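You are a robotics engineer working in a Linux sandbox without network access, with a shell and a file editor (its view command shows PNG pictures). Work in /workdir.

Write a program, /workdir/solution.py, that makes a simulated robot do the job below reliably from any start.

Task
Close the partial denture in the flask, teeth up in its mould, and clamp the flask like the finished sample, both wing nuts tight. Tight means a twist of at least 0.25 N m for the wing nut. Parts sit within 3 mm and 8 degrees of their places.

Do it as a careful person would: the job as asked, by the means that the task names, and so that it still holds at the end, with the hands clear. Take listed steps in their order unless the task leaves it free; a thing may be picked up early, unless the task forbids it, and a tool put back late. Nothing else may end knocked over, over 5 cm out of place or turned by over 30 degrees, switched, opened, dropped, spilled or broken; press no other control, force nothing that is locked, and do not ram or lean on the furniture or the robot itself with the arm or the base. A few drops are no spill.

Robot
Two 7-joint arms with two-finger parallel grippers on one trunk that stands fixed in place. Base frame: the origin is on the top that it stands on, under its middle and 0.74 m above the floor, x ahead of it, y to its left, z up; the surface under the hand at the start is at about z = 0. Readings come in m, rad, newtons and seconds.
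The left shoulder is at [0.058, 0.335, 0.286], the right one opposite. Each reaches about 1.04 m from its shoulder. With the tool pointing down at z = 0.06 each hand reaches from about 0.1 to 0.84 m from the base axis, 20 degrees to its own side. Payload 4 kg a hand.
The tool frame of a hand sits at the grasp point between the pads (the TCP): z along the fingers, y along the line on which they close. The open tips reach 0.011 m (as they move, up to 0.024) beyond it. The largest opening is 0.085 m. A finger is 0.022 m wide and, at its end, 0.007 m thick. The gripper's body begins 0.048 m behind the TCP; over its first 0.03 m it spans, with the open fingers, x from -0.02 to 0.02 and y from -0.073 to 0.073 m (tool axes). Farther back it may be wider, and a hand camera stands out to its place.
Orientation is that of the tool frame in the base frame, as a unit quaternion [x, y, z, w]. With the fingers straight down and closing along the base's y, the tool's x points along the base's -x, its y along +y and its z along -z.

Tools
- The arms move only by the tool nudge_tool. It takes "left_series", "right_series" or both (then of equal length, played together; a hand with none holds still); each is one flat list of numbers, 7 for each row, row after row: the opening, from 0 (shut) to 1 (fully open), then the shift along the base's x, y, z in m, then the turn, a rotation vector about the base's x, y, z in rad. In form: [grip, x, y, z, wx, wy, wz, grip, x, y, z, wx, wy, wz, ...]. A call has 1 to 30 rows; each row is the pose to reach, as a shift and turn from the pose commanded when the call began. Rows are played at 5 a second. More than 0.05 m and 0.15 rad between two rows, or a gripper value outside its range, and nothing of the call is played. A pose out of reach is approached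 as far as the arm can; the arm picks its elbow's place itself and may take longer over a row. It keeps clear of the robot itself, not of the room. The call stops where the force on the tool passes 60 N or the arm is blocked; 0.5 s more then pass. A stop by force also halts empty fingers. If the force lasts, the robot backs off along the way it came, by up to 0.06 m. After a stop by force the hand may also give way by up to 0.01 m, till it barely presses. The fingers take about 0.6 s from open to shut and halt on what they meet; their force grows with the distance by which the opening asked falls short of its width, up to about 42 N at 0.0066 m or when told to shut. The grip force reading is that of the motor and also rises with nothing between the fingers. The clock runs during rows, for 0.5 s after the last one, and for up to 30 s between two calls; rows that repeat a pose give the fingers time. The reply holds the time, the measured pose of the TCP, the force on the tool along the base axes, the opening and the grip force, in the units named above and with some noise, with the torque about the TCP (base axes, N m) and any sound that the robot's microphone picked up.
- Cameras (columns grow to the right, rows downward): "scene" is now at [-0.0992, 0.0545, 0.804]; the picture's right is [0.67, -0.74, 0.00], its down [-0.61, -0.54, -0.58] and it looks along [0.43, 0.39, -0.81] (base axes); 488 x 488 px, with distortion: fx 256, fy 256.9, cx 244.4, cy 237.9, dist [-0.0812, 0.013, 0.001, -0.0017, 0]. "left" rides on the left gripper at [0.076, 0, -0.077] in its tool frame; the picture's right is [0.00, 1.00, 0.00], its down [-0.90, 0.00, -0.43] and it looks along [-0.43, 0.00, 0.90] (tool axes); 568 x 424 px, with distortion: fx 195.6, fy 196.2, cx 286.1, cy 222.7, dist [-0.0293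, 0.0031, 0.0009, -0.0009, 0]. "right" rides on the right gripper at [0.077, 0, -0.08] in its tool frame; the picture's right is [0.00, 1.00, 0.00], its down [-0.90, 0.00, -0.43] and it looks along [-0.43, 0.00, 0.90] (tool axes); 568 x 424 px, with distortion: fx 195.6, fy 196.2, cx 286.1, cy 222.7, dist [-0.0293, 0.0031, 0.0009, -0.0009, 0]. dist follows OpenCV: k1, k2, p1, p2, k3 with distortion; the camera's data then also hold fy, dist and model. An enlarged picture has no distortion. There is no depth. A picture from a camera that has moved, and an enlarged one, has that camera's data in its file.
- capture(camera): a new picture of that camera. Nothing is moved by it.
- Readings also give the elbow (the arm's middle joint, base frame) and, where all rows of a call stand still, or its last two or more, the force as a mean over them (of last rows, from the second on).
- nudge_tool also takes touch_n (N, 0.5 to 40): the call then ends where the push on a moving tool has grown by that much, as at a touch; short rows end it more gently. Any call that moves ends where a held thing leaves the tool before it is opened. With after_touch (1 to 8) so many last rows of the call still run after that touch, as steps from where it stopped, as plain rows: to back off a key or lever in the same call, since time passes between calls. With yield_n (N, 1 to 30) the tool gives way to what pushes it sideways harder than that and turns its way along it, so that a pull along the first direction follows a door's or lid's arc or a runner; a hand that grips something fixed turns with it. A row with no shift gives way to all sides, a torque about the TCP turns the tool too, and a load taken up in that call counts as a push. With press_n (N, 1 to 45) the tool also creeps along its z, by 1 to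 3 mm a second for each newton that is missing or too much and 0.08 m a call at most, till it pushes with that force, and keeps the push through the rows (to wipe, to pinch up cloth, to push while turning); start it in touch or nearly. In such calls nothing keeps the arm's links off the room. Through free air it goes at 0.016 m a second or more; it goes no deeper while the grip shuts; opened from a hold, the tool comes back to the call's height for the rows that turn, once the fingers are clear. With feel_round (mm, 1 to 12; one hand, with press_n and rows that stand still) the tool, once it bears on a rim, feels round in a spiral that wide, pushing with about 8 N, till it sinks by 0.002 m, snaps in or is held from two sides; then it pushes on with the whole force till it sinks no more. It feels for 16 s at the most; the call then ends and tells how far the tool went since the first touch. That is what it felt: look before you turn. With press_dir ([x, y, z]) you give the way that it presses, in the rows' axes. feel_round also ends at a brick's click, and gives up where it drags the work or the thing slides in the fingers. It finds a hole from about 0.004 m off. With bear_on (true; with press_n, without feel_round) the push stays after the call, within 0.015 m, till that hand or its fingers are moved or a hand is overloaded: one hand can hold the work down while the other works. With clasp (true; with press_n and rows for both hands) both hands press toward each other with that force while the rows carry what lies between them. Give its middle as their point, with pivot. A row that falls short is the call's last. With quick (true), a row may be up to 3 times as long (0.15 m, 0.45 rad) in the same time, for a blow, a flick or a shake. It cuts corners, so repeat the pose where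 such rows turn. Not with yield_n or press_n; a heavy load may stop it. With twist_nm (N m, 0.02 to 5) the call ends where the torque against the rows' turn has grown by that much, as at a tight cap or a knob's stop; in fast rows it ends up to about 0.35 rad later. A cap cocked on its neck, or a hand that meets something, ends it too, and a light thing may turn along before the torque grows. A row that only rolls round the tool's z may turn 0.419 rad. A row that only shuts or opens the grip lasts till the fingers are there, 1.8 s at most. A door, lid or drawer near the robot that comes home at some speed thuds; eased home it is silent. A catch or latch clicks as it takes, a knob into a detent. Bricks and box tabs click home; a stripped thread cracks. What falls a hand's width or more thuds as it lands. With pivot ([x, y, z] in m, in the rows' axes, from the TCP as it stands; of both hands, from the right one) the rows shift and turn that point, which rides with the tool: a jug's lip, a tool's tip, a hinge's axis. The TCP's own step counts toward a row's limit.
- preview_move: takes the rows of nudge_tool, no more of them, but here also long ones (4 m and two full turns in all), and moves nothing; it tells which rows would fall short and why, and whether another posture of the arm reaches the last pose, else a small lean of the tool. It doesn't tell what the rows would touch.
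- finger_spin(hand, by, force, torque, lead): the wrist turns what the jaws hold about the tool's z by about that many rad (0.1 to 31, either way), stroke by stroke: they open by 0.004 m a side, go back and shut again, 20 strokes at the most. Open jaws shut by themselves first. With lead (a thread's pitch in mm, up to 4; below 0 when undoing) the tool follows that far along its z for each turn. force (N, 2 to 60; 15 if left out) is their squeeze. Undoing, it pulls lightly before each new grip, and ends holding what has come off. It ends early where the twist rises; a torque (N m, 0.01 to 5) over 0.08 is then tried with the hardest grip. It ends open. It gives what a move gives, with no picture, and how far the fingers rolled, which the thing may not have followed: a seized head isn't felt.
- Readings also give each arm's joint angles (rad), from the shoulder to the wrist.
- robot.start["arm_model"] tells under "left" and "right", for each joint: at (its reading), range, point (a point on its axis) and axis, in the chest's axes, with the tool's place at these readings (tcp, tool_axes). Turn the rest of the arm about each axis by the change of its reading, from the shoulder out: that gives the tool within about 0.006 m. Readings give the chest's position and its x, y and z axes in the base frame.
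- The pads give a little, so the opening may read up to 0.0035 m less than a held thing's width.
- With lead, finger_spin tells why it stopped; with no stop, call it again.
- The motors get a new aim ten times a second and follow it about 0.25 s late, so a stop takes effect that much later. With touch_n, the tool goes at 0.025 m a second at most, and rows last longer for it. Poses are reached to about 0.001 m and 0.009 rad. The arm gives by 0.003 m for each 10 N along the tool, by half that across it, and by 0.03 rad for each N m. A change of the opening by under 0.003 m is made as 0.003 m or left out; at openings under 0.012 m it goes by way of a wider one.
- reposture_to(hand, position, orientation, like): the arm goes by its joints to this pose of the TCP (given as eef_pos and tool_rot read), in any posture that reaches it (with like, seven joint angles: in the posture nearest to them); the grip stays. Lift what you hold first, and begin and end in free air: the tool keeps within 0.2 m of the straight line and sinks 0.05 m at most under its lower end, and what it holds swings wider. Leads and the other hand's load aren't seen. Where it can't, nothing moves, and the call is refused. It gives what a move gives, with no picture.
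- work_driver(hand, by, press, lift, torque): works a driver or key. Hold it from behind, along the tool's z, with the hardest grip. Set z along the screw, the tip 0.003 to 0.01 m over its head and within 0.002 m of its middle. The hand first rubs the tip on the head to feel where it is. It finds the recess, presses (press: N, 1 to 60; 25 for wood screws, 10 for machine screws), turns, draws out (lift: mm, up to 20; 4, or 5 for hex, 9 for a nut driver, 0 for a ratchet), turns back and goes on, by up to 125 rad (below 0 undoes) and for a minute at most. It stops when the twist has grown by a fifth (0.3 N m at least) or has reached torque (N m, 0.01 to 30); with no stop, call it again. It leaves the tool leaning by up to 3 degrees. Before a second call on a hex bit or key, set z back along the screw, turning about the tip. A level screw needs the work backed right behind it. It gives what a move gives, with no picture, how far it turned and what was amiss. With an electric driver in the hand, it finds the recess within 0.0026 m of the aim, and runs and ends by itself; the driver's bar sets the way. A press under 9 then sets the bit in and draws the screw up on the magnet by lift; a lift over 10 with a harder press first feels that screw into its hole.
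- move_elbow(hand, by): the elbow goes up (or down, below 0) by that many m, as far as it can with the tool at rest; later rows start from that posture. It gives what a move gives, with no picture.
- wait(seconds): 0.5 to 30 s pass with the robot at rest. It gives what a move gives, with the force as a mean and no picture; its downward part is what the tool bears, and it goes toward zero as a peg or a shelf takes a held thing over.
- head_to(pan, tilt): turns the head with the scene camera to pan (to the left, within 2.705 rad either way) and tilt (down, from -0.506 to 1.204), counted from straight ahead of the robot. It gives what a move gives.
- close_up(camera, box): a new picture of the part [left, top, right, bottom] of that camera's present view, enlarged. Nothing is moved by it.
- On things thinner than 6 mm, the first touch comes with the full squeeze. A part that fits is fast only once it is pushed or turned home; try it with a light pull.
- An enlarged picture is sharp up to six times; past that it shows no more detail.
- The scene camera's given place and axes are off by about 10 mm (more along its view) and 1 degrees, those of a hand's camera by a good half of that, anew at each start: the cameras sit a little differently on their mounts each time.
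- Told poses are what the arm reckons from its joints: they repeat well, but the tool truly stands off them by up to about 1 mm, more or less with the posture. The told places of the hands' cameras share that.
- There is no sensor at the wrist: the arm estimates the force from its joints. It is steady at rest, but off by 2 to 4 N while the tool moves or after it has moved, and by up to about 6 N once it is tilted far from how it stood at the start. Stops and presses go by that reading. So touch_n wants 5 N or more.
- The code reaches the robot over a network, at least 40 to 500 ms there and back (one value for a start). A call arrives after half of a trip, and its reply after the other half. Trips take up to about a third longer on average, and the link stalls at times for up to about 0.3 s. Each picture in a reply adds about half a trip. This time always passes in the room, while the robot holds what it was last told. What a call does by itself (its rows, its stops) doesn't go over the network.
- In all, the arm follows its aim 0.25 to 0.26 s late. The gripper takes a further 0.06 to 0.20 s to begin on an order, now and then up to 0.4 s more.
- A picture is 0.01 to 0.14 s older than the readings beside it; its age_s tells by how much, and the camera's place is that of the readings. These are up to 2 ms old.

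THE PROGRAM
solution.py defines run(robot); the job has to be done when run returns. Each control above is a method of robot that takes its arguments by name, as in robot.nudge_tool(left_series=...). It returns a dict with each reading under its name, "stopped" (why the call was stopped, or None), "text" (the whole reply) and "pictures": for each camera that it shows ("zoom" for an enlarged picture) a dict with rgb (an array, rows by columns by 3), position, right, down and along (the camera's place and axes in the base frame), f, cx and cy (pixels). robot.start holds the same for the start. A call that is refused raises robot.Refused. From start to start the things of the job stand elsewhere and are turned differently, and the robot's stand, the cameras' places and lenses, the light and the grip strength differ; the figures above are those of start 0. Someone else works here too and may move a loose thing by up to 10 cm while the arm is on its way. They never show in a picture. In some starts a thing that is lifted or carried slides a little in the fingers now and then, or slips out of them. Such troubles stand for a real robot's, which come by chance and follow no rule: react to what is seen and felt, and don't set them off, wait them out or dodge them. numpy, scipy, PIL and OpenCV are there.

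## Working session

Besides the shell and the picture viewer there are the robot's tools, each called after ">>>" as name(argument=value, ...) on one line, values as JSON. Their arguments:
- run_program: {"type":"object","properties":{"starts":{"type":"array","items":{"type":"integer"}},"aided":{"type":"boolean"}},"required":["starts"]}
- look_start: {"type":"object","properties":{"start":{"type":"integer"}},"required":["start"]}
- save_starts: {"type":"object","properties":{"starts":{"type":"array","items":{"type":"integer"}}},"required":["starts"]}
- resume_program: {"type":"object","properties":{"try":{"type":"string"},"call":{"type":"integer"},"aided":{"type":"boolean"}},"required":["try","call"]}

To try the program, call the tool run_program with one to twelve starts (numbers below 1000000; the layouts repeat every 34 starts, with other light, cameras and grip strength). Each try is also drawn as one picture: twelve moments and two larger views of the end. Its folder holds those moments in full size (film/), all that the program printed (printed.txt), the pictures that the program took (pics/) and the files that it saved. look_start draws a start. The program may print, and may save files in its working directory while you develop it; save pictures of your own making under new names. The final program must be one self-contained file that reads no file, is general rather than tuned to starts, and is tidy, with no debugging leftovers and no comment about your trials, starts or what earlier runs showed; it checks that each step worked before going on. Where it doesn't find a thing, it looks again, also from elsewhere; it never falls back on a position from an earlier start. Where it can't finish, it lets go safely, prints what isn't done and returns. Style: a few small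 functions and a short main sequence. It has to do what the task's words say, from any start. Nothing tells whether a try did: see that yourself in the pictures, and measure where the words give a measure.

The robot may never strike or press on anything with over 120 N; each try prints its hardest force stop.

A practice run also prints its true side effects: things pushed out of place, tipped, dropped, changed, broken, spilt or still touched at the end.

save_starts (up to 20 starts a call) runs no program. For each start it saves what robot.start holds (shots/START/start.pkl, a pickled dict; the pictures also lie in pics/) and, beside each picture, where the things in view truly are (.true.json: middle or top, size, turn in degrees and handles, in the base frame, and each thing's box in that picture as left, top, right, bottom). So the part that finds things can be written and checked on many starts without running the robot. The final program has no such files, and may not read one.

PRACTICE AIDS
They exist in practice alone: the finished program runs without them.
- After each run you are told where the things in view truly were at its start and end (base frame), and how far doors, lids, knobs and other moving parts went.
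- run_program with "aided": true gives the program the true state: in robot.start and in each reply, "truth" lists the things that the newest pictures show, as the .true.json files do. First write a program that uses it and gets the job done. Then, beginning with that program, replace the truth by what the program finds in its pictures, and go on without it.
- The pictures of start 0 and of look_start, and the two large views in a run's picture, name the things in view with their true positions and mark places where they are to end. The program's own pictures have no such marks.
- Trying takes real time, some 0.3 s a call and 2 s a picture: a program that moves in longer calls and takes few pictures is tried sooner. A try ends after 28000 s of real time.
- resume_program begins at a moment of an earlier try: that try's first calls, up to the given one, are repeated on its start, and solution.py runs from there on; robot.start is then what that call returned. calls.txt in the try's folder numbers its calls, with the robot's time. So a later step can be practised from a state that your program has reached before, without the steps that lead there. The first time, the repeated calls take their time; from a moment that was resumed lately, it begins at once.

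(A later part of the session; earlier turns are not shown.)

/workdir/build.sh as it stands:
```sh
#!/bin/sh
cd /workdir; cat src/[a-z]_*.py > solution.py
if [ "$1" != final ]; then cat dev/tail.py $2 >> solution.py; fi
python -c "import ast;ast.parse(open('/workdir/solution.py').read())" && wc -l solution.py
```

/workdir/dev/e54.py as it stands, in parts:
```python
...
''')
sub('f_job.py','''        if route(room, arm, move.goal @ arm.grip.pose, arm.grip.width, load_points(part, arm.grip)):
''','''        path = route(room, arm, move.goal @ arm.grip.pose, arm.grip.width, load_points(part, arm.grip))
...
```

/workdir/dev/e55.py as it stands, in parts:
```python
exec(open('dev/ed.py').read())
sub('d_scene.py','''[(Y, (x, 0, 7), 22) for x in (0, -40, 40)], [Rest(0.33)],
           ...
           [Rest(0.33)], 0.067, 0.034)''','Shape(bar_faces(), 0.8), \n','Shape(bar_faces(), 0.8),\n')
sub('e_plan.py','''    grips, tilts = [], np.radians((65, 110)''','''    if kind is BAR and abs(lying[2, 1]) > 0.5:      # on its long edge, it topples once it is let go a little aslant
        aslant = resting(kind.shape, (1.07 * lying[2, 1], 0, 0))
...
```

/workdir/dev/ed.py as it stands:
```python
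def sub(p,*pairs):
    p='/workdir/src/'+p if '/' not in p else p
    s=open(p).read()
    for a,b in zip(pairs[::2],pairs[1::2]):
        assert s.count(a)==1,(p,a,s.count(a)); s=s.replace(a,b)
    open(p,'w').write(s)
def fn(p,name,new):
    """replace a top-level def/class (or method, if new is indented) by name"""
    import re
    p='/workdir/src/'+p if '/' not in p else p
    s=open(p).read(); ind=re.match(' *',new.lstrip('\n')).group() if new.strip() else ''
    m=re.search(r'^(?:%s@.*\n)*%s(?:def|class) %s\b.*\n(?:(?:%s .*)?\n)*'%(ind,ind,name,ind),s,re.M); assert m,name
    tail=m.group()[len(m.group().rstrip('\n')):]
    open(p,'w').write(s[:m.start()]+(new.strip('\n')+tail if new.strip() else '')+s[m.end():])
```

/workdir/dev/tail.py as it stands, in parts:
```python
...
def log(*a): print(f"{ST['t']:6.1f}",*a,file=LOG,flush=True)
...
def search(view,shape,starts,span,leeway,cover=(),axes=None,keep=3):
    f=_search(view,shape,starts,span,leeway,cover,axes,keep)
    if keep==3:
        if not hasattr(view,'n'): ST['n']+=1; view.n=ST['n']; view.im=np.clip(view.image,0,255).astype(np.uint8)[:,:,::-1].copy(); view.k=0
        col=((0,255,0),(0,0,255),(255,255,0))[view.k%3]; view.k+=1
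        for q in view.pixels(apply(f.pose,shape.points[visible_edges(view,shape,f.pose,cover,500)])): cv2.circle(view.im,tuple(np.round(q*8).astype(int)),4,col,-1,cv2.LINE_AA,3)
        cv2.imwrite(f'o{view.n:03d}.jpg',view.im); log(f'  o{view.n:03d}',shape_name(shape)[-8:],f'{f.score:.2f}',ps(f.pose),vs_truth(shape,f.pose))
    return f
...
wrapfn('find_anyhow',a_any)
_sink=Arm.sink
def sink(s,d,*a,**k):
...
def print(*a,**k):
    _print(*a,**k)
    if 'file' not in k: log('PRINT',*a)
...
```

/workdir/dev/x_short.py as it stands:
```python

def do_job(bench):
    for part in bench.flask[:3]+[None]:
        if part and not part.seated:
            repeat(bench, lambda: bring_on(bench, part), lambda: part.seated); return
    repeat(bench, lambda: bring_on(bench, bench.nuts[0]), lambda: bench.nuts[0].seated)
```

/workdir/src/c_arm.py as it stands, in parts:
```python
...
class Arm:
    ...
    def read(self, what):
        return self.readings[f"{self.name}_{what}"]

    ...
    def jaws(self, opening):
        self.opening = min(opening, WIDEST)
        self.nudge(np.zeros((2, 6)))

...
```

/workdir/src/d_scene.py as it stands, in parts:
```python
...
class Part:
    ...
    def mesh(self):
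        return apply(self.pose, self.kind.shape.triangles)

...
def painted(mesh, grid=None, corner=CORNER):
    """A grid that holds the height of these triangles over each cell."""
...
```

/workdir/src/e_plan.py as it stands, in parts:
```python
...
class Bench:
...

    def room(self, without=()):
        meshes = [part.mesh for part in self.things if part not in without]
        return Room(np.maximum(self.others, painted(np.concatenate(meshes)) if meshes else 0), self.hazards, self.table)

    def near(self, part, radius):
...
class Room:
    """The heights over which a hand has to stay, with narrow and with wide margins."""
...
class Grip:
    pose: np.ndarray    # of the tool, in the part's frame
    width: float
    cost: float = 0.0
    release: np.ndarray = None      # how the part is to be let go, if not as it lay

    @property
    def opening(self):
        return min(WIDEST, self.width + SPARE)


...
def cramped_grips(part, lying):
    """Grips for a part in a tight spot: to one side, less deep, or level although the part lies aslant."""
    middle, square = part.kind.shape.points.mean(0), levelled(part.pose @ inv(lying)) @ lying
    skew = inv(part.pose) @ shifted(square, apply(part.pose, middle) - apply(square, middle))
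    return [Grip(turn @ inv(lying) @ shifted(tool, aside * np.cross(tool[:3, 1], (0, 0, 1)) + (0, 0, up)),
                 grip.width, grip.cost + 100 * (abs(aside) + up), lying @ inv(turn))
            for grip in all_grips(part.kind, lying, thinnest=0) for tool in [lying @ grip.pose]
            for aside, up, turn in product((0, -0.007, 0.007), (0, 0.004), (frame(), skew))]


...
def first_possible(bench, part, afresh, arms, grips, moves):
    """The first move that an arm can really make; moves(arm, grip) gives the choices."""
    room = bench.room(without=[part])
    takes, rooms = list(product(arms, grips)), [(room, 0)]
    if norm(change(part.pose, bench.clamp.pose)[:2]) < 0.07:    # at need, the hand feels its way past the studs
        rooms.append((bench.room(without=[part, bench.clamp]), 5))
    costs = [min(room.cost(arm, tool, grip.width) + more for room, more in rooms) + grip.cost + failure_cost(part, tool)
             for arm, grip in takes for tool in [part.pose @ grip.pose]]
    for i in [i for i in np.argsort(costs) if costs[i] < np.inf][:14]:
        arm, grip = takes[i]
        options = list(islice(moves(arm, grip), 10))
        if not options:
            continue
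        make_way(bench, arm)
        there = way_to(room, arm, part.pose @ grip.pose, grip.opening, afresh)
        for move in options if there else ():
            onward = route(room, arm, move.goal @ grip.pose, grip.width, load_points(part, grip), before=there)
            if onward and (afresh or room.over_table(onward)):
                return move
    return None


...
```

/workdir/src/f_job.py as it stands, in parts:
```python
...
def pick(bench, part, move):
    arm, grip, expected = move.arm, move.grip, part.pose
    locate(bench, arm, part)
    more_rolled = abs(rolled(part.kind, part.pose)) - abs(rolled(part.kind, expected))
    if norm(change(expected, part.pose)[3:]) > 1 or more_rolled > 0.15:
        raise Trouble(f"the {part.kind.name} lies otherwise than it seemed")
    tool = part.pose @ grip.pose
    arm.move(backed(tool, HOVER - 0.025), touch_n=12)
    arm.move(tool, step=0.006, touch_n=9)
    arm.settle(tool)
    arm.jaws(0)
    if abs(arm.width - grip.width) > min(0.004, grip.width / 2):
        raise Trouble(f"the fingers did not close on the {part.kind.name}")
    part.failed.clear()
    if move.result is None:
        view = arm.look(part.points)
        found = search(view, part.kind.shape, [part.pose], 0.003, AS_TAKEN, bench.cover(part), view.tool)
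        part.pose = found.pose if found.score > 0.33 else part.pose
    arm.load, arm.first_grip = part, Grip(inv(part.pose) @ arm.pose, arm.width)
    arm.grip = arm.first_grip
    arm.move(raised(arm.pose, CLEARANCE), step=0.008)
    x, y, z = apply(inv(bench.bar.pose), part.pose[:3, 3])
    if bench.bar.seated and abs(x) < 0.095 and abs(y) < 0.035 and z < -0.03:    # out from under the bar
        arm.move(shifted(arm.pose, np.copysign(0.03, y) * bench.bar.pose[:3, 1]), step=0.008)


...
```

```bash
cd /workdir && python - <<'E'
import glob,re
for lg in sorted(glob.glob('runs/0[45]*/log.txt')):
    L=[l for l in open(lg) if 'preview:' not in l]
    for i,l in enumerate(L):
        m=re.search(r'MOVE wing nut (\w+) (setup|relay) (w\d+) \S+ \S+ (\S+)',l)
        if not m: continue
        pose=res=None
        for k in L[i+1:i+14]:
            q=re.search(r'o\d+ wing nut (\S+) \[.*?\| (\S+) (\S+) (\S+)\]',k)
            if q and not pose: pose=q.groups()
            if 'picked' in k or 'PRINT' in k or 'MOVE' in k: res=k[7:].strip()[:60]; break
        if pose and abs(float(pose[3]))>40 and (abs(float(pose[2]))>5 or 'picked' not in str(res)): print(lg[5:-8],m[2],m[3],m[4],pose,res)
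E
grep -v "  at \|STATE\|move_elbow\|lead\|preview:" runs/051_start161/log.txt | cut -c1-175 | tail -26
```

```text
040_start18 relay w40 lean-0 ('0.58', '-146.9', '-0.0', '90.0') PRINT Trouble: the wing nut slipped out of the fingers
040_start18 setup w40 lean-20 ('0.65', '138.0', '6.3', '90.0') picked w 0.04
040_start43 setup w40 lean-20 ('0.68', '-76.6', '6.2', '90.0') picked w 0.04
040_start54 setup w40 lean30 ('0.03', '-95.7', '-12.6', '90.0') PRINT Trouble: the wing nut is not where it was
040_start54 relay w18 lean-28 ('0.54', '74.3', '12.7', '-90.0') PRINT Trouble: the fingers did not close on the wing nut
040_start54 relay w18 lean-27 ('0.56', '74.8', '18.8', '-89.9') PRINT Trouble: the right hand was held up on its way
040_start54 relay w18 lean41 ('0.67', '74.7', '18.9', '-89.9') PRINT Trouble: the fingers did not close on the wing nut
040_start54 relay w18 lean41 ('0.53', '74.6', '6.3', '-89.9') picked w 0.0184
040_start54 setup w40 lean-20 ('0.74', '113.2', '18.9', '-90.0') PRINT Trouble: the wing nut lies otherwise than it seemed
040_start54 relay w18 lean-1 ('0.59', '113.5', '18.9', '-90.0') picked w 0.0195
044_start1 relay w18 lean-3 ('0.62', '118.1', '19.0', '90.0') picked w 0.0192
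044_start1 setup w40 lean-20 ('0.58', '168.8', '-6.3', '90.0') picked w 0.04
044_start12 setup w40 lean-20 ('0.49', '56.0', '6.3', '-90.0') picked w 0.04
044_start16 relay w18 lean-3 ('0.66', '-51.5', '-18.9', '-90.0') picked w 0.0183
044_start16 setup w40 lean-20 ('0.65', '-119.1', '6.3', '-90.0') picked w 0.04
044_start20 setup w40 lean30 ('0.04', '-93.4', '-18.9', '90.0') PRINT Trouble: the wing nut is not where it was
044_start20 relay w18 lean19 ('0.53', '-80.7', '-19.0', '90.0') picked w 0.0171
044_start20 setup w40 lean-20 ('0.16', '-43.5', '18.9', '90.0') PRINT Trouble: the wing nut is not where it was
044_start20 relay w18 lean-5 ('0.60', '159.1', '-18.9', '-90.0') picked w 0.0185
044_start54 relay w18 lean-40 ('0.56', '-94.4', '-0.0', '90.0') PRINT Trouble: the fingers did not close on the wing nut
044_start54 relay w18 lean-40 ('0.54', '-94.1', '-0.1', '89.9') PRINT Trouble: the fingers did not close on the wing nut
044_start8 relay w40 lean-0 ('0.63', '-12.8', '-0.0', '90.0') PRINT Trouble: the fingers did not close on the wing nut
044_start8 relay w18 lean-0 ('0.01', '-24.6', '-0.0', '90.0') PRINT Trouble: the wing nut is not where it was
044_start8 relay w18 lean-10 ('0.47', '12.4', '-12.5', '90.0') picked w 0.0187
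044_start8 setup w40 lean-20 ('0.65', '36.1', '6.3', '90.0') picked w 0.04
046_start102 setup w40 lean30 ('0.47', '69.5', '-6.3', '90.0') picked w 0.04
046_start104 setup w40 lean-20 ('0.60', '-137.5', '-0.0', '90.0') PRINT Trouble: the wing nut slipped out of the fingers
046_start113 setup w40 lean30 ('0.54', '26.4', '-6.3', '90.0') picked w 0.04
046_start113 setup w40 lean-20 ('0.66', '84.3', '-0.0', '90.0') PRINT Trouble: the fingers did not close on the wing nut
046_start113 setup w40 lean-20 ('0.07', '98.5', '-18.9', '90.0') PRINT Trouble: the wing nut is not where it was
046_start113 relay w18 lean-3 ('0.56', '82.3', '18.9', '90.0') picked w 0.0181
046_start113 setup w40 lean-20 ('0.65', '59.2', '-6.3', '90.0') picked w 0.04
046_start116 setup w40 lean-20 ('0.62', '-18.9', '-6.3', '90.0') picked w 0.04
046_start119 relay w18 lean30 ('0.67', '100.4', '-0.0', '90.0') PRINT Trouble: the fingers did not close on the wing nut
047_start149 relay w18 lean-9 ('0.45', '150.5', '12.5', '-90.0') picked w 0.0184
047_start149 setup w40 lean-20 ('0.70', '175.7', '-6.3', '-90.0') picked w 0.04
048_start208 setup w40 lean-20 ('0.62', '179.6', '0.0', '90.0') PRINT Trouble: the wing nut slipped out of the fingers
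048_start213 setup w40 lean-20 ('0.50', '-42.5', '-6.3', '90.0') picked w 0.0399
048_start219 setup w40 lean-20 ('0.71', '131.4', '-0.0', '90.0') PRINT Trouble: the fingers did not close on the wing nut
048_start219 setup w40 lean-20 ('0.02', '120.1', '-18.9', '90.0') PRINT Trouble: the wing nut is not where it was
048_start219 relay w18 lean-12 ('0.60', '-56.7', '6.4', '-90.0') PRINT Trouble: the fingers did not close on the wing nut
048_start219 setup w40 lean-20 ('0.69', '-56.6', '18.9', '-90.0') PRINT Trouble: the wing nut lies otherwise than it seemed
048_start219 relay w18 lean-1 ('0.61', '-56.6', '18.8', '-90.0') picked w 0.0179
048_start219 setup w40 lean-20 ('0.68', '106.1', '6.3', '90.0') picked w 0.04
048_start237 setup w40 lean-20 ('0.70', '-91.0', '-6.3', '90.0') picked w 0.04
051_start161 setup w40 lean-20 ('0.67', '-6.7', '18.9', '89.9') PRINT Trouble: the fingers did not close on the wing nut
051_start161 setup w40 lean-20 ('0.15', '-18.3', '6.3', '89.9') PRINT Trouble: the wing nut is not where it was
051_start161 relay w18 lean-8 ('0.61', '49.2', '18.9', '90.0') PRINT Trouble: the fingers did not close on the wing nut
051_start161 relay w18 lean-19 ('0.51', '47.3', '18.9', '89.9') PRINT Trouble: the left hand was held up on its way
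051_start161 setup w18 lean-0 ('0.61', '47.9', '18.9', '89.9') PRINT Trouble: the fingers did not close on the wing nut
051_start161 setup w18 lean-20 ('0.48', '45.8', '19.0', '89.8') PRINT Trouble: the left hand was held up on its way
051_start161 setup w18 lean-0 ('0.59', '46.7', '18.9', '89.8') PRINT Trouble: the fingers did not close on the wing nut
051_start161 relay w18 lean-39 ('0.41', '44.9', '18.9', '89.8') PRINT Trouble: the fingers did not close on the wing nut
051_start161 relay w18 lean-39 ('0.31', '41.7', '0.0', '89.8') PRINT Trouble: the wing nut is not where it was
051_start161 relay w18 lean41 ('0.72', '41.3', '25.4', '82.2') PRINT Trouble: the left hand was held up on its way
052_start231 setup w40 lean-0 ('0.59', '-114.4', '18.9', '90.0') PRINT Trouble: the fingers did not close on the wing nut
052_start231 setup w40 lean-0 ('0.03', '-110.5', '18.9', '90.0') PRINT Trouble: the wing nut is not where it was
052_start231 relay w18 lean-19 ('0.64', '-150.5', '18.9', '-90.0') picked w 0.0173
 986.1 MOVE wing nut left setup w18 r0.41 tw3 lean-0 -> r0.48 tw-12 [341.4 712.7 8.5 | 40.0 18.9 89.9] (real 914s, previews 179)
 998.9   o041 wing nut 0.61 [341.7 615.1 9.0 | 47.9 18.9 89.9] err [-0.5  0.   0. ] yaw 179 tilt 86
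1006.6 PRINT Trouble: the fingers did not close on the wing nut
1009.1 MOVE wing nut left setup w18 r0.52 tw3 lean-20 -> r0.55 tw-14 [287.5 706.6 8.5 | 40.0 18.9 89.9] (real 976s, previews 257)
1021.6   o042 wing nut 0.48 [344.4 613.4 9.1 | 45.8 19.0 89.8] err [-1.   0.1  0.1] yaw 179 tilt 85
1026.5 PRINT Trouble: the left hand was held up on its way
1043.3 IDENT 18 views
1043.3     clamp [284.9 562.5 0.0 | 173.6 0.0 0.0] err [-0.1  0.5 -0.1] yaw 180 tilt 0
1043.3 MOVE wing nut left setup w18 r0.41 tw2 lean-0 -> r0.48 tw-12 [341.4 712.7 8.5 | 40.0 19.0 89.8] (real 1024s, previews 276)
1057.1   o043 wing nut 0.59 [344.4 613.0 9.2 | 46.7 18.9 89.8] err [-0.9 -0.1  0.2] yaw 180 tilt 85
1064.9 PRINT Trouble: the fingers did not close on the wing nut
1067.6 MOVE wing nut left relay w18 r0.61 tw2 lean-39 -> r0.58 tw-10 [341.4 712.7 8.5 | 40.0 0.0 90.0] (real 1105s, previews 357)
1083.0   o044 wing nut 0.41 [345.9 611.1 9.1 | 44.9 18.9 89.8] err [-0.7 -0.3 -0.8] yaw 179 tilt 83
1090.8 PRINT Trouble: the fingers did not close on the wing nut
1093.6 MOVE wing nut left relay w18 r0.61 tw1 lean-39 -> r0.58 tw-10 [341.4 712.7 8.5 | 40.0 0.0 90.0] (real 1190s, previews 435)
1107.7   o045 wing nut 0.31 [353.1 615.4 9.2 | 41.7 0.0 89.8] err [ 3.1  4.5 -0.8] yaw 181 tilt 83
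1107.7 PRINT Trouble: the wing nut is not where it was
1126.4 IDENT 18 views
1126.4     clamp [285.0 562.0 0.0 | 173.8 0.0 0.0] err [ 0.   0.  -0.1] yaw 180 tilt 0
1146.4 ANY2 wing nut 4 1264 0.95 [349.0 610.3 8.9 | 41.2 25.5 82.3] err [-0.7 -0.1  0.2] yaw 180 tilt 83 (real 1273s)
1146.4 MOVE wing nut left relay w18 r0.62 tw178 lean41 -> r0.57 tw149 [337.2 758.1 8.5 | 20.0 0.0 90.0] (real 1327s, previews 496)
1186.1   o046 wing nut 0.72 [349.3 610.8 9.1 | 41.3 25.4 82.2] err [-0.4  0.4  0.3] yaw 180 tilt 83
1195.3 PRINT Trouble: the left hand was held up on its way
1195.3 PRINT Stopped, as the left hand was held up on its way. Not done: the wing nut is not in its place; the wing nut is not in its place
1208.7   sank 10.7 of 13.5 True [3.3, 3.6, -0.4]
1214.8 END real 1383 calls 1168 previews 503
```

```bash
cd /workdir && grep -A8 "w3 " runs/052_start231/log.txt runs/049_start226/log.txt | grep -v preview | cut -c1-170 | cut -d/ -f3- ; python - <<'E'
exec(open('dev/ed.py').read())
sub('e_plan.py',
'''    release: np.ndarray = None      # how the part is to be let go, if not as it lay
''','''    release: np.ndarray = None      # how the part is to be let go, if not as it lay
    leeway: float = 0.004           # by which the width may turn out otherwise
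''',
'''grip.cost + 100 * (abs(aside) + up), lying @ inv(turn))''','''grip.cost + 100 * (abs(aside) + up), lying @ inv(turn), min(0.012, grip.width / 2))''',
'''    def room(self, without=()):
        meshes = [part.mesh for part in self.things if part not in without]
        return Room(np.maximum(self.others, painted(np.concatenate(meshes)) if meshes else 0), self.hazards, self.table)
''','''    def room(self, without=(), below=np.inf):
        meshes = [part.mesh[part.mesh[..., 2].max(1) < below] for part in self.things if part not in without]
        return Room(np.maximum(self.others, painted(np.concatenate(meshes)) if meshes else 0), self.hazards, self.table)
''',
'bench.room(without=[part, bench.clamp]), 5','bench.room(without=[part], below=0.08), 5')
sub('f_job.py','> min(0.004, grip.width / 2):','> grip.leeway:')
s=open('dev/tail.py').read()
s=s.replace("_sink=Arm.sink","_jaws=Arm.jaws\ndef jaws(s,o):\n    _jaws(s,o)\n    if o==0 and s.pose[2,3]<.1: log('  shut',s.width)\nArm.jaws=jaws\n_sink=Arm.sink")
open('dev/tail.py','w').write(s)
E
grep -n "def clamp_faces" -A10 src/a_geometry.py; ./build.sh dev dev/x_short.py
```

```text
log.txt-1493.3   at right [479.8 -426.5 88.5 | -94.5 0.1 179.9] [-17.  33.  -5. 107.   4.  40. -85.] elbow 0.64
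log.txt-1493.3   o035 wing nut 0.55 [481.5 -399.0 0.0 | 83.8 -0.0 0.0] err [ 1.5  0.  -0.5] yaw -1 tilt 0
log.txt-1504.2 LOST
log.txt-1504.2     reply nudge_tool ['stopped in row 4 (right hand): the held thing left the tool; the commanded pose is now the measured one']
log.txt-1504.2 PRINT Trouble: the wing nut slipped out of the fingers
log.txt-1512.5   at right [265.4 -612.4 329.9 | -143.9 0.1 179.9] [-37.   6.  19.  97.  -2.  78. -87.] elbow 0.7
log.txt-1516.2   at left [401.8 402.1 330.2 | 102.0 -0.2 180.0] [ 34.   7.  52.  97.  -5.  78. -83.] elbow 0.7
log.txt-1523.3   at left [363.4 155.8 329.6 | 60.0 0.4 -179.9] [ 56.   6.  30.  97.  -3.  78. -86.] elbow 0.7
--
log.txt- 621.0   at left [460.0 516.3 97.2 | -74.3 19.8 179.8] [-16.  35.  -6. 106.  33.  46.  61.] elbow 0.63
log.txt- 621.0   o036 wing nut 0.58 [452.2 542.6 11.0 | -72.6 -1.7 0.0] err [ 0.1  0.9 -1.5] yaw 181 tilt 0
log.txt- 631.5   picked w 0.004
log.txt- 635.3   at left [396.5 440.7 43.9 | -19.9 20.1 180.0] [ -9.  41.   2. 107.  12.  50.  21.] elbow 0.6
log.txt- 636.9   sank 13.1 of 13.5 False [0.7, 0.5, 2.4]
log.txt- 639.4 STATE 401
log.txt- 642.1   at left [373.3 450.7 84.6 | -20.0 0.1 180.0] [-25.  25.  -5. 125.   5.  30.  36.] elbow 0.67
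158:def clamp_faces():
159-    faces = loft((oblong(74, 40, 8.2), 0.3), (oblong(74, 40, 8.2), 11.7), top=True)
160-    faces += loft((oblong(44, 33, 2), 12), (oblong(44, 33, 2), 15.7), (oblong(41.7, 30.7, 0.3), 16),
161-                  (oblong(40, 29, 0.3), 14.6), (oblong(40, 29, 0.3), 12))
162-    for x in (-58, 58):
163-        faces += lathe(x, (3.6, 12), (3.6, 65)) + lathe(x, (4, 65), (4, 92.6), (3, 93.6), top=True)
164-    return faces
165-
166-
167-def mould_faces(*surround):
168-    hollow = oblong(18.6, 8.35, 2.5, 5.25)
2047 solution.py
```

>>> resume_program(try="048_start161", call=496, aided=true)

```text
start 161: the program ran to its end; ended at 1155 s after 411 calls; force stops 0; side effects: none; picture: runs/053_start161/film.png
truly, at the start (base frame, m): flask clamp middle [0.285, 0.562, 0.047], turned -7.0 degrees; lower flask half middle [0.233, 0.329, 0.016], turned -1.0 degrees; partial denture middle [0.162, 0.561, 0.008], turned -46.0 degrees; flask ring middle [0.084, 0.665, 0.012], turned 155.0 degrees; flask lid middle [0.235, 0.434, 0.008], turned 10.0 degrees; pressure bar middle [0.146, 0.357, 0.005], turned 86.0 degrees; wing nut middle [0.36, 0.683, 0.009], turned 126.0 degrees; wing nut middle [0.112, 0.554, 0.009], turned 100.0 degrees; folded yellow t-shirt middle [0.202, -0.055, 0.031], turned 91.0 degrees; folded yellow t-shirt middle [0.199, -0.059, 0.01], turned 89.0 degrees; finished sample middle [-0.046, 0.57, 0.049], turned 105.0 degrees; gauze box middle [-0.196, 0.79, 0.03], turned 81.0 degrees; sample sign middle [-0.161, 0.57, 0.081], turned 90.0 degrees
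truly, at the end (base frame, m): flask clamp middle [0.285, 0.562, 0.047], turned -7.0 degrees; lower flask half middle [0.285, 0.562, 0.028], turned -6.0 degrees; flask ring middle [0.285, 0.563, 0.046], turned 174.0 degrees; flask lid middle [0.284, 0.563, 0.06], turned -6.0 degrees; pressure bar middle [0.286, 0.562, 0.072], turned -7.0 degrees; wing nut middle [0.228, 0.569, 0.095], turned -98.0 degrees; wing nut middle [0.112, 0.554, 0.009], turned 100.0 degrees; finished sample middle [-0.046, 0.57, 0.049], turned 105.0 degrees
Trouble: the fingers did not close on the wing nut
Trouble: the wing nut is not where it was
Trouble: the left hand was held up on its way
Trouble: the left hand was held up on its way
The denture is closed in the flask, and both wing nuts are tight.
```

```bash
cd /workdir; grep -v "  at \|STATE\|move_elbow\|lead\|preview:" runs/053_start161/log.txt | cut -c1-165 | head -34; sed -n '/^1493.3/,/^1504.2 LOST/p' runs/052_start231/log.txt | head; grep -n "149[3-9]\.\|150[0-4]\." runs/052_start231/calls.txt
```

```text
   0.0 MOVE wing nut left setup w40 r0.48 tw29 lean-20 -> r0.50 tw-49 [225.0 737.9 8.5 | -80.0 18.1 90.0] (real 3s, previews 2)
 862.1   o037 wing nut 0.65 [339.8 618.1 8.8 | -6.8 18.9 89.9] err [-0.4 -0.3 -0.2] yaw 180 tilt 90
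 870.5   shut 0.0235
 870.5 PRINT Trouble: the fingers did not close on the wing nut
 873.8 MOVE wing nut left setup w40 r0.48 tw30 lean-20 -> r0.50 tw-49 [225.0 737.9 8.5 | -80.0 18.9 89.9] (real 19s, previews 5)
 878.0   o038 wing nut 0.19 [352.9 618.0 8.8 | -3.2 6.3 89.9] err [ 6.3  3.5 -1.2] yaw 118 tilt 82
 878.0 PRINT Trouble: the wing nut is not where it was
 899.6 ANY1 wing nut 4 1167 0.95 [336.0 608.6 8.8 | -120.3 -24.7 -81.8] err [-0.7 -0.1  0.2] yaw 1 tilt 82 (real 72s)
 899.6 MOVE wing nut left relay w18 r0.59 tw-171 lean40 -> r0.46 tw3 [362.0 783.7 8.5 | 60.0 0.0 -90.0] (real 87s, previews 12)
 933.6   o039 wing nut 0.72 [335.9 609.0 8.8 | -120.3 -24.8 -81.8] err [-0.8  0.3  0.2] yaw 1 tilt 82
 937.9 PRINT Trouble: the left hand was held up on its way
 960.6 IDENT 18 views
 960.6     clamp [285.4 562.1 0.0 | 173.4 0.0 0.0] err [ 0.4  0.1 -0.1] yaw 180 tilt 0
 960.6 MOVE wing nut left relay w18 r0.65 tw-171 lean55 -> r0.58 tw-132 [312.4 732.4 8.5 | -60.0 0.0 -90.0] (real 162s, previews 99)
 988.1     reply nudge_tool ['left hand out of reach, approached as far as the arm can: row 1 (row 1: joint 6 at its end (1 is at the shoulder); short by 0.006 m and
 988.1 PRINT Trouble: the left hand was held up on its way
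 988.1 REFUSED preview_move 6.986087980146039 is not a number from -6.98132 to 6.98132
 988.1 REFUSED preview_move 7.103519742210813 is not a number from -6.98132 to 6.98132
 988.1 REFUSED preview_move 7.099061391816557 is not a number from -6.98132 to 6.98132
 988.1 REFUSED preview_move 7.208730434279655 is not a number from -6.98132 to 6.98132
 988.1 REFUSED preview_move 7.078931412935079 is not a number from -6.98132 to 6.98132
 988.1 REFUSED preview_move 7.208730434279655 is not a number from -6.98132 to 6.98132
 988.1 REFUSED preview_move 7.017298298749584 is not a number from -6.98132 to 6.98132
 988.1 REFUSED preview_move 7.1305234015632815 is not a number from -6.98132 to 6.98132
 988.1 REFUSED preview_move 7.017298298749584 is not a number from -6.98132 to 6.98132
 988.1 REFUSED preview_move 7.017298298749584 is not a number from -6.98132 to 6.98132
 988.1 REFUSED preview_move 7.208730434279655 is not a number from -6.98132 to 6.98132
 988.1 REFUSED preview_move 7.069242669504058 is not a number from -6.98132 to 6.98132
 988.1 REFUSED preview_move 7.208730434279655 is not a number from -6.98132 to 6.98132
 988.1 REFUSED preview_move 7.444389234467507 is not a number from -6.98132 to 6.98132
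 988.1 MOVE wing nut left setup w18 r0.50 tw15 lean-20 -> r0.54 tw-14 [287.6 706.5 7.5 | -143.5 -24.8 -81.8] (real 247s, previews 252)
1015.9   o040 wing nut 0.72 [336.8 608.3 9.1 | -117.5 -24.8 -81.7] err [-0.6  0.   0.5] yaw 0 tilt 82
1023.4   shut 0.0175
1024.8   picked w 0.0175
1493.3   at right [479.8 -426.5 88.5 | -94.5 0.1 179.9] [-17.  33.  -5. 107.   4.  40. -85.] elbow 0.64
1493.3   o035 wing nut 0.55 [481.5 -399.0 0.0 | 83.8 -0.0 0.0] err [ 1.5  0.  -0.5] yaw -1 tilt 0
1504.2 LOST
810:810 1493.3 s nudge_tool
811:811 1493.7 s close_up
812:812 1496.1 s nudge_tool
813:813 1498.4 s nudge_tool
814:814 1499.7 s nudge_tool
815:815 1501.0 s nudge_tool
816:816 1502.4 s nudge_tool
817:817 1504.2 s nudge_tool
```

```bash
cd /workdir && python - <<'E'
exec(open('dev/ed.py').read())
sub('f_job.py','''> grip.leeway:
        raise''','''> grip.leeway:
        part.seen = False
        raise''')
E
./build.sh final; python dev/lint.py; sed -n 1,22p solution.py; awk 'length>120{print FILENAME": "FNR": "$0}' solution.py; grep -n "#" solution.py | grep -v "# -----" | sed 's/.*# /# /' | cut -c1-110 | tr '\n' ';'
```

```text
1912 solution.py
unused run
long fn find_anyhow 25
long fn take_nut 27
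lines >120: 1  >130: []
"""Closes the partial denture in its flask and clamps the flask with the bar and both wing nuts.

The parts are found with the hand cameras by fitting their known shapes to the edges in the
pictures. Poses are 4 x 4 matrices in the base frame; lengths are in m, shapes are drawn in mm.
"""
from contextlib import suppress
from dataclasses import dataclass, field
from functools import cache, lru_cache
from itertools import islice, product

import cv2
import numpy as np
from numpy.linalg import inv, norm
from scipy.ndimage import binary_fill_holes, maximum_filter1d
from scipy.spatial import KDTree
from scipy.spatial.transform import Rotation as Rot


class Trouble(Exception):
    """A step did not work out; it may be tried again."""


solution.py: 254:              for out, back in ((24, 42), (31, 58), (31, 78)) for k in (np.linspace(0, 1, 8) if back > 50 else (0.6, 0.8, 1))]
# the hand reaches from the wrist's centre to the TCP;# log of red over blue about its middle, less that of the table;# the height of its foot over that of the part that it goes onto;# how high over its seat it is lined up;# the edges that tell one end from the other;# N m; twice what is asked, as the readings are noisy;# leeways for a fit;# the part that it goes onto;# where along that part;# whether it is believed to be at that pose;# how much better that pose has fitted than the one half a turn round;# poses from which it had to be moved to another spot;# poses of the tool at which it could not be taken;# of a nut on its stud: the angle still to turn until it meets the bar;# felt while it was tightened;# the height taken for what no view looks past;# and for whatever may stand beyond the table;# the robot's own: place and height;# it may be wider at the top than at the foot;#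 the directions of edges that are told apart;# the hand waits this high over a grip;# the jaws open this much wider than what they take;# a load is carried this high over things, so that a slip does no harm;# of the tool, in the part's frame;# how the part is to be let go, if not as it lay;# by which the width may turn out otherwise;# leaning fingers reach a little farther past it;# on its long edge, it topples once it is let go a little aslant;# where it should then lie on the table; None if the goal is its seat;# at need, the hand feels its way past the studs;# added bearing, radius and twist;# how far from its last place a lost part is sought at first;# both their faces are alike;# what stands beside it is now known more exactly;# so little makes no odds to a grip;# tried in turn at a seat;# out from under the bar;# which hides the ring;# until it is in the fingers;# per radian;# the opening at which the fingers pass round a nut;# the arm gives so far at a push that keeps the clamp from turning along;# the clamp itself may have shifted;
```

```bash
cd /workdir && python - <<'E'
exec(open('dev/ed.py').read())
sub('a_geometry.py','''             for out, back in ((24, 42), (31, 58), (31, 78)) for k in (np.linspace(0, 1, 8) if back > 50 else (0.6, 0.8, 1))]''',
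'''             for out, back in ((24, 42), (31, 58), (31, 78))
             for k in (np.linspace(0, 1, 8) if back > 50 else (0.6, 0.8, 1))]''')
E
./build.sh final; python dev/lint.py; rm -rf src_bak12; cp -r src src_bak12; cp solution.py final_v1.py.txt; md5sum solution.py; df -h /workdir | tail -1
```

```text
1913 solution.py
unused run
long fn find_anyhow 25
long fn take_nut 27
lines >120: 0  >130: []
bda08b45c5ef74e8a69a6cc0a2622e04  solution.py
/dev/vda        252G  9.9G   72G  13% /
```

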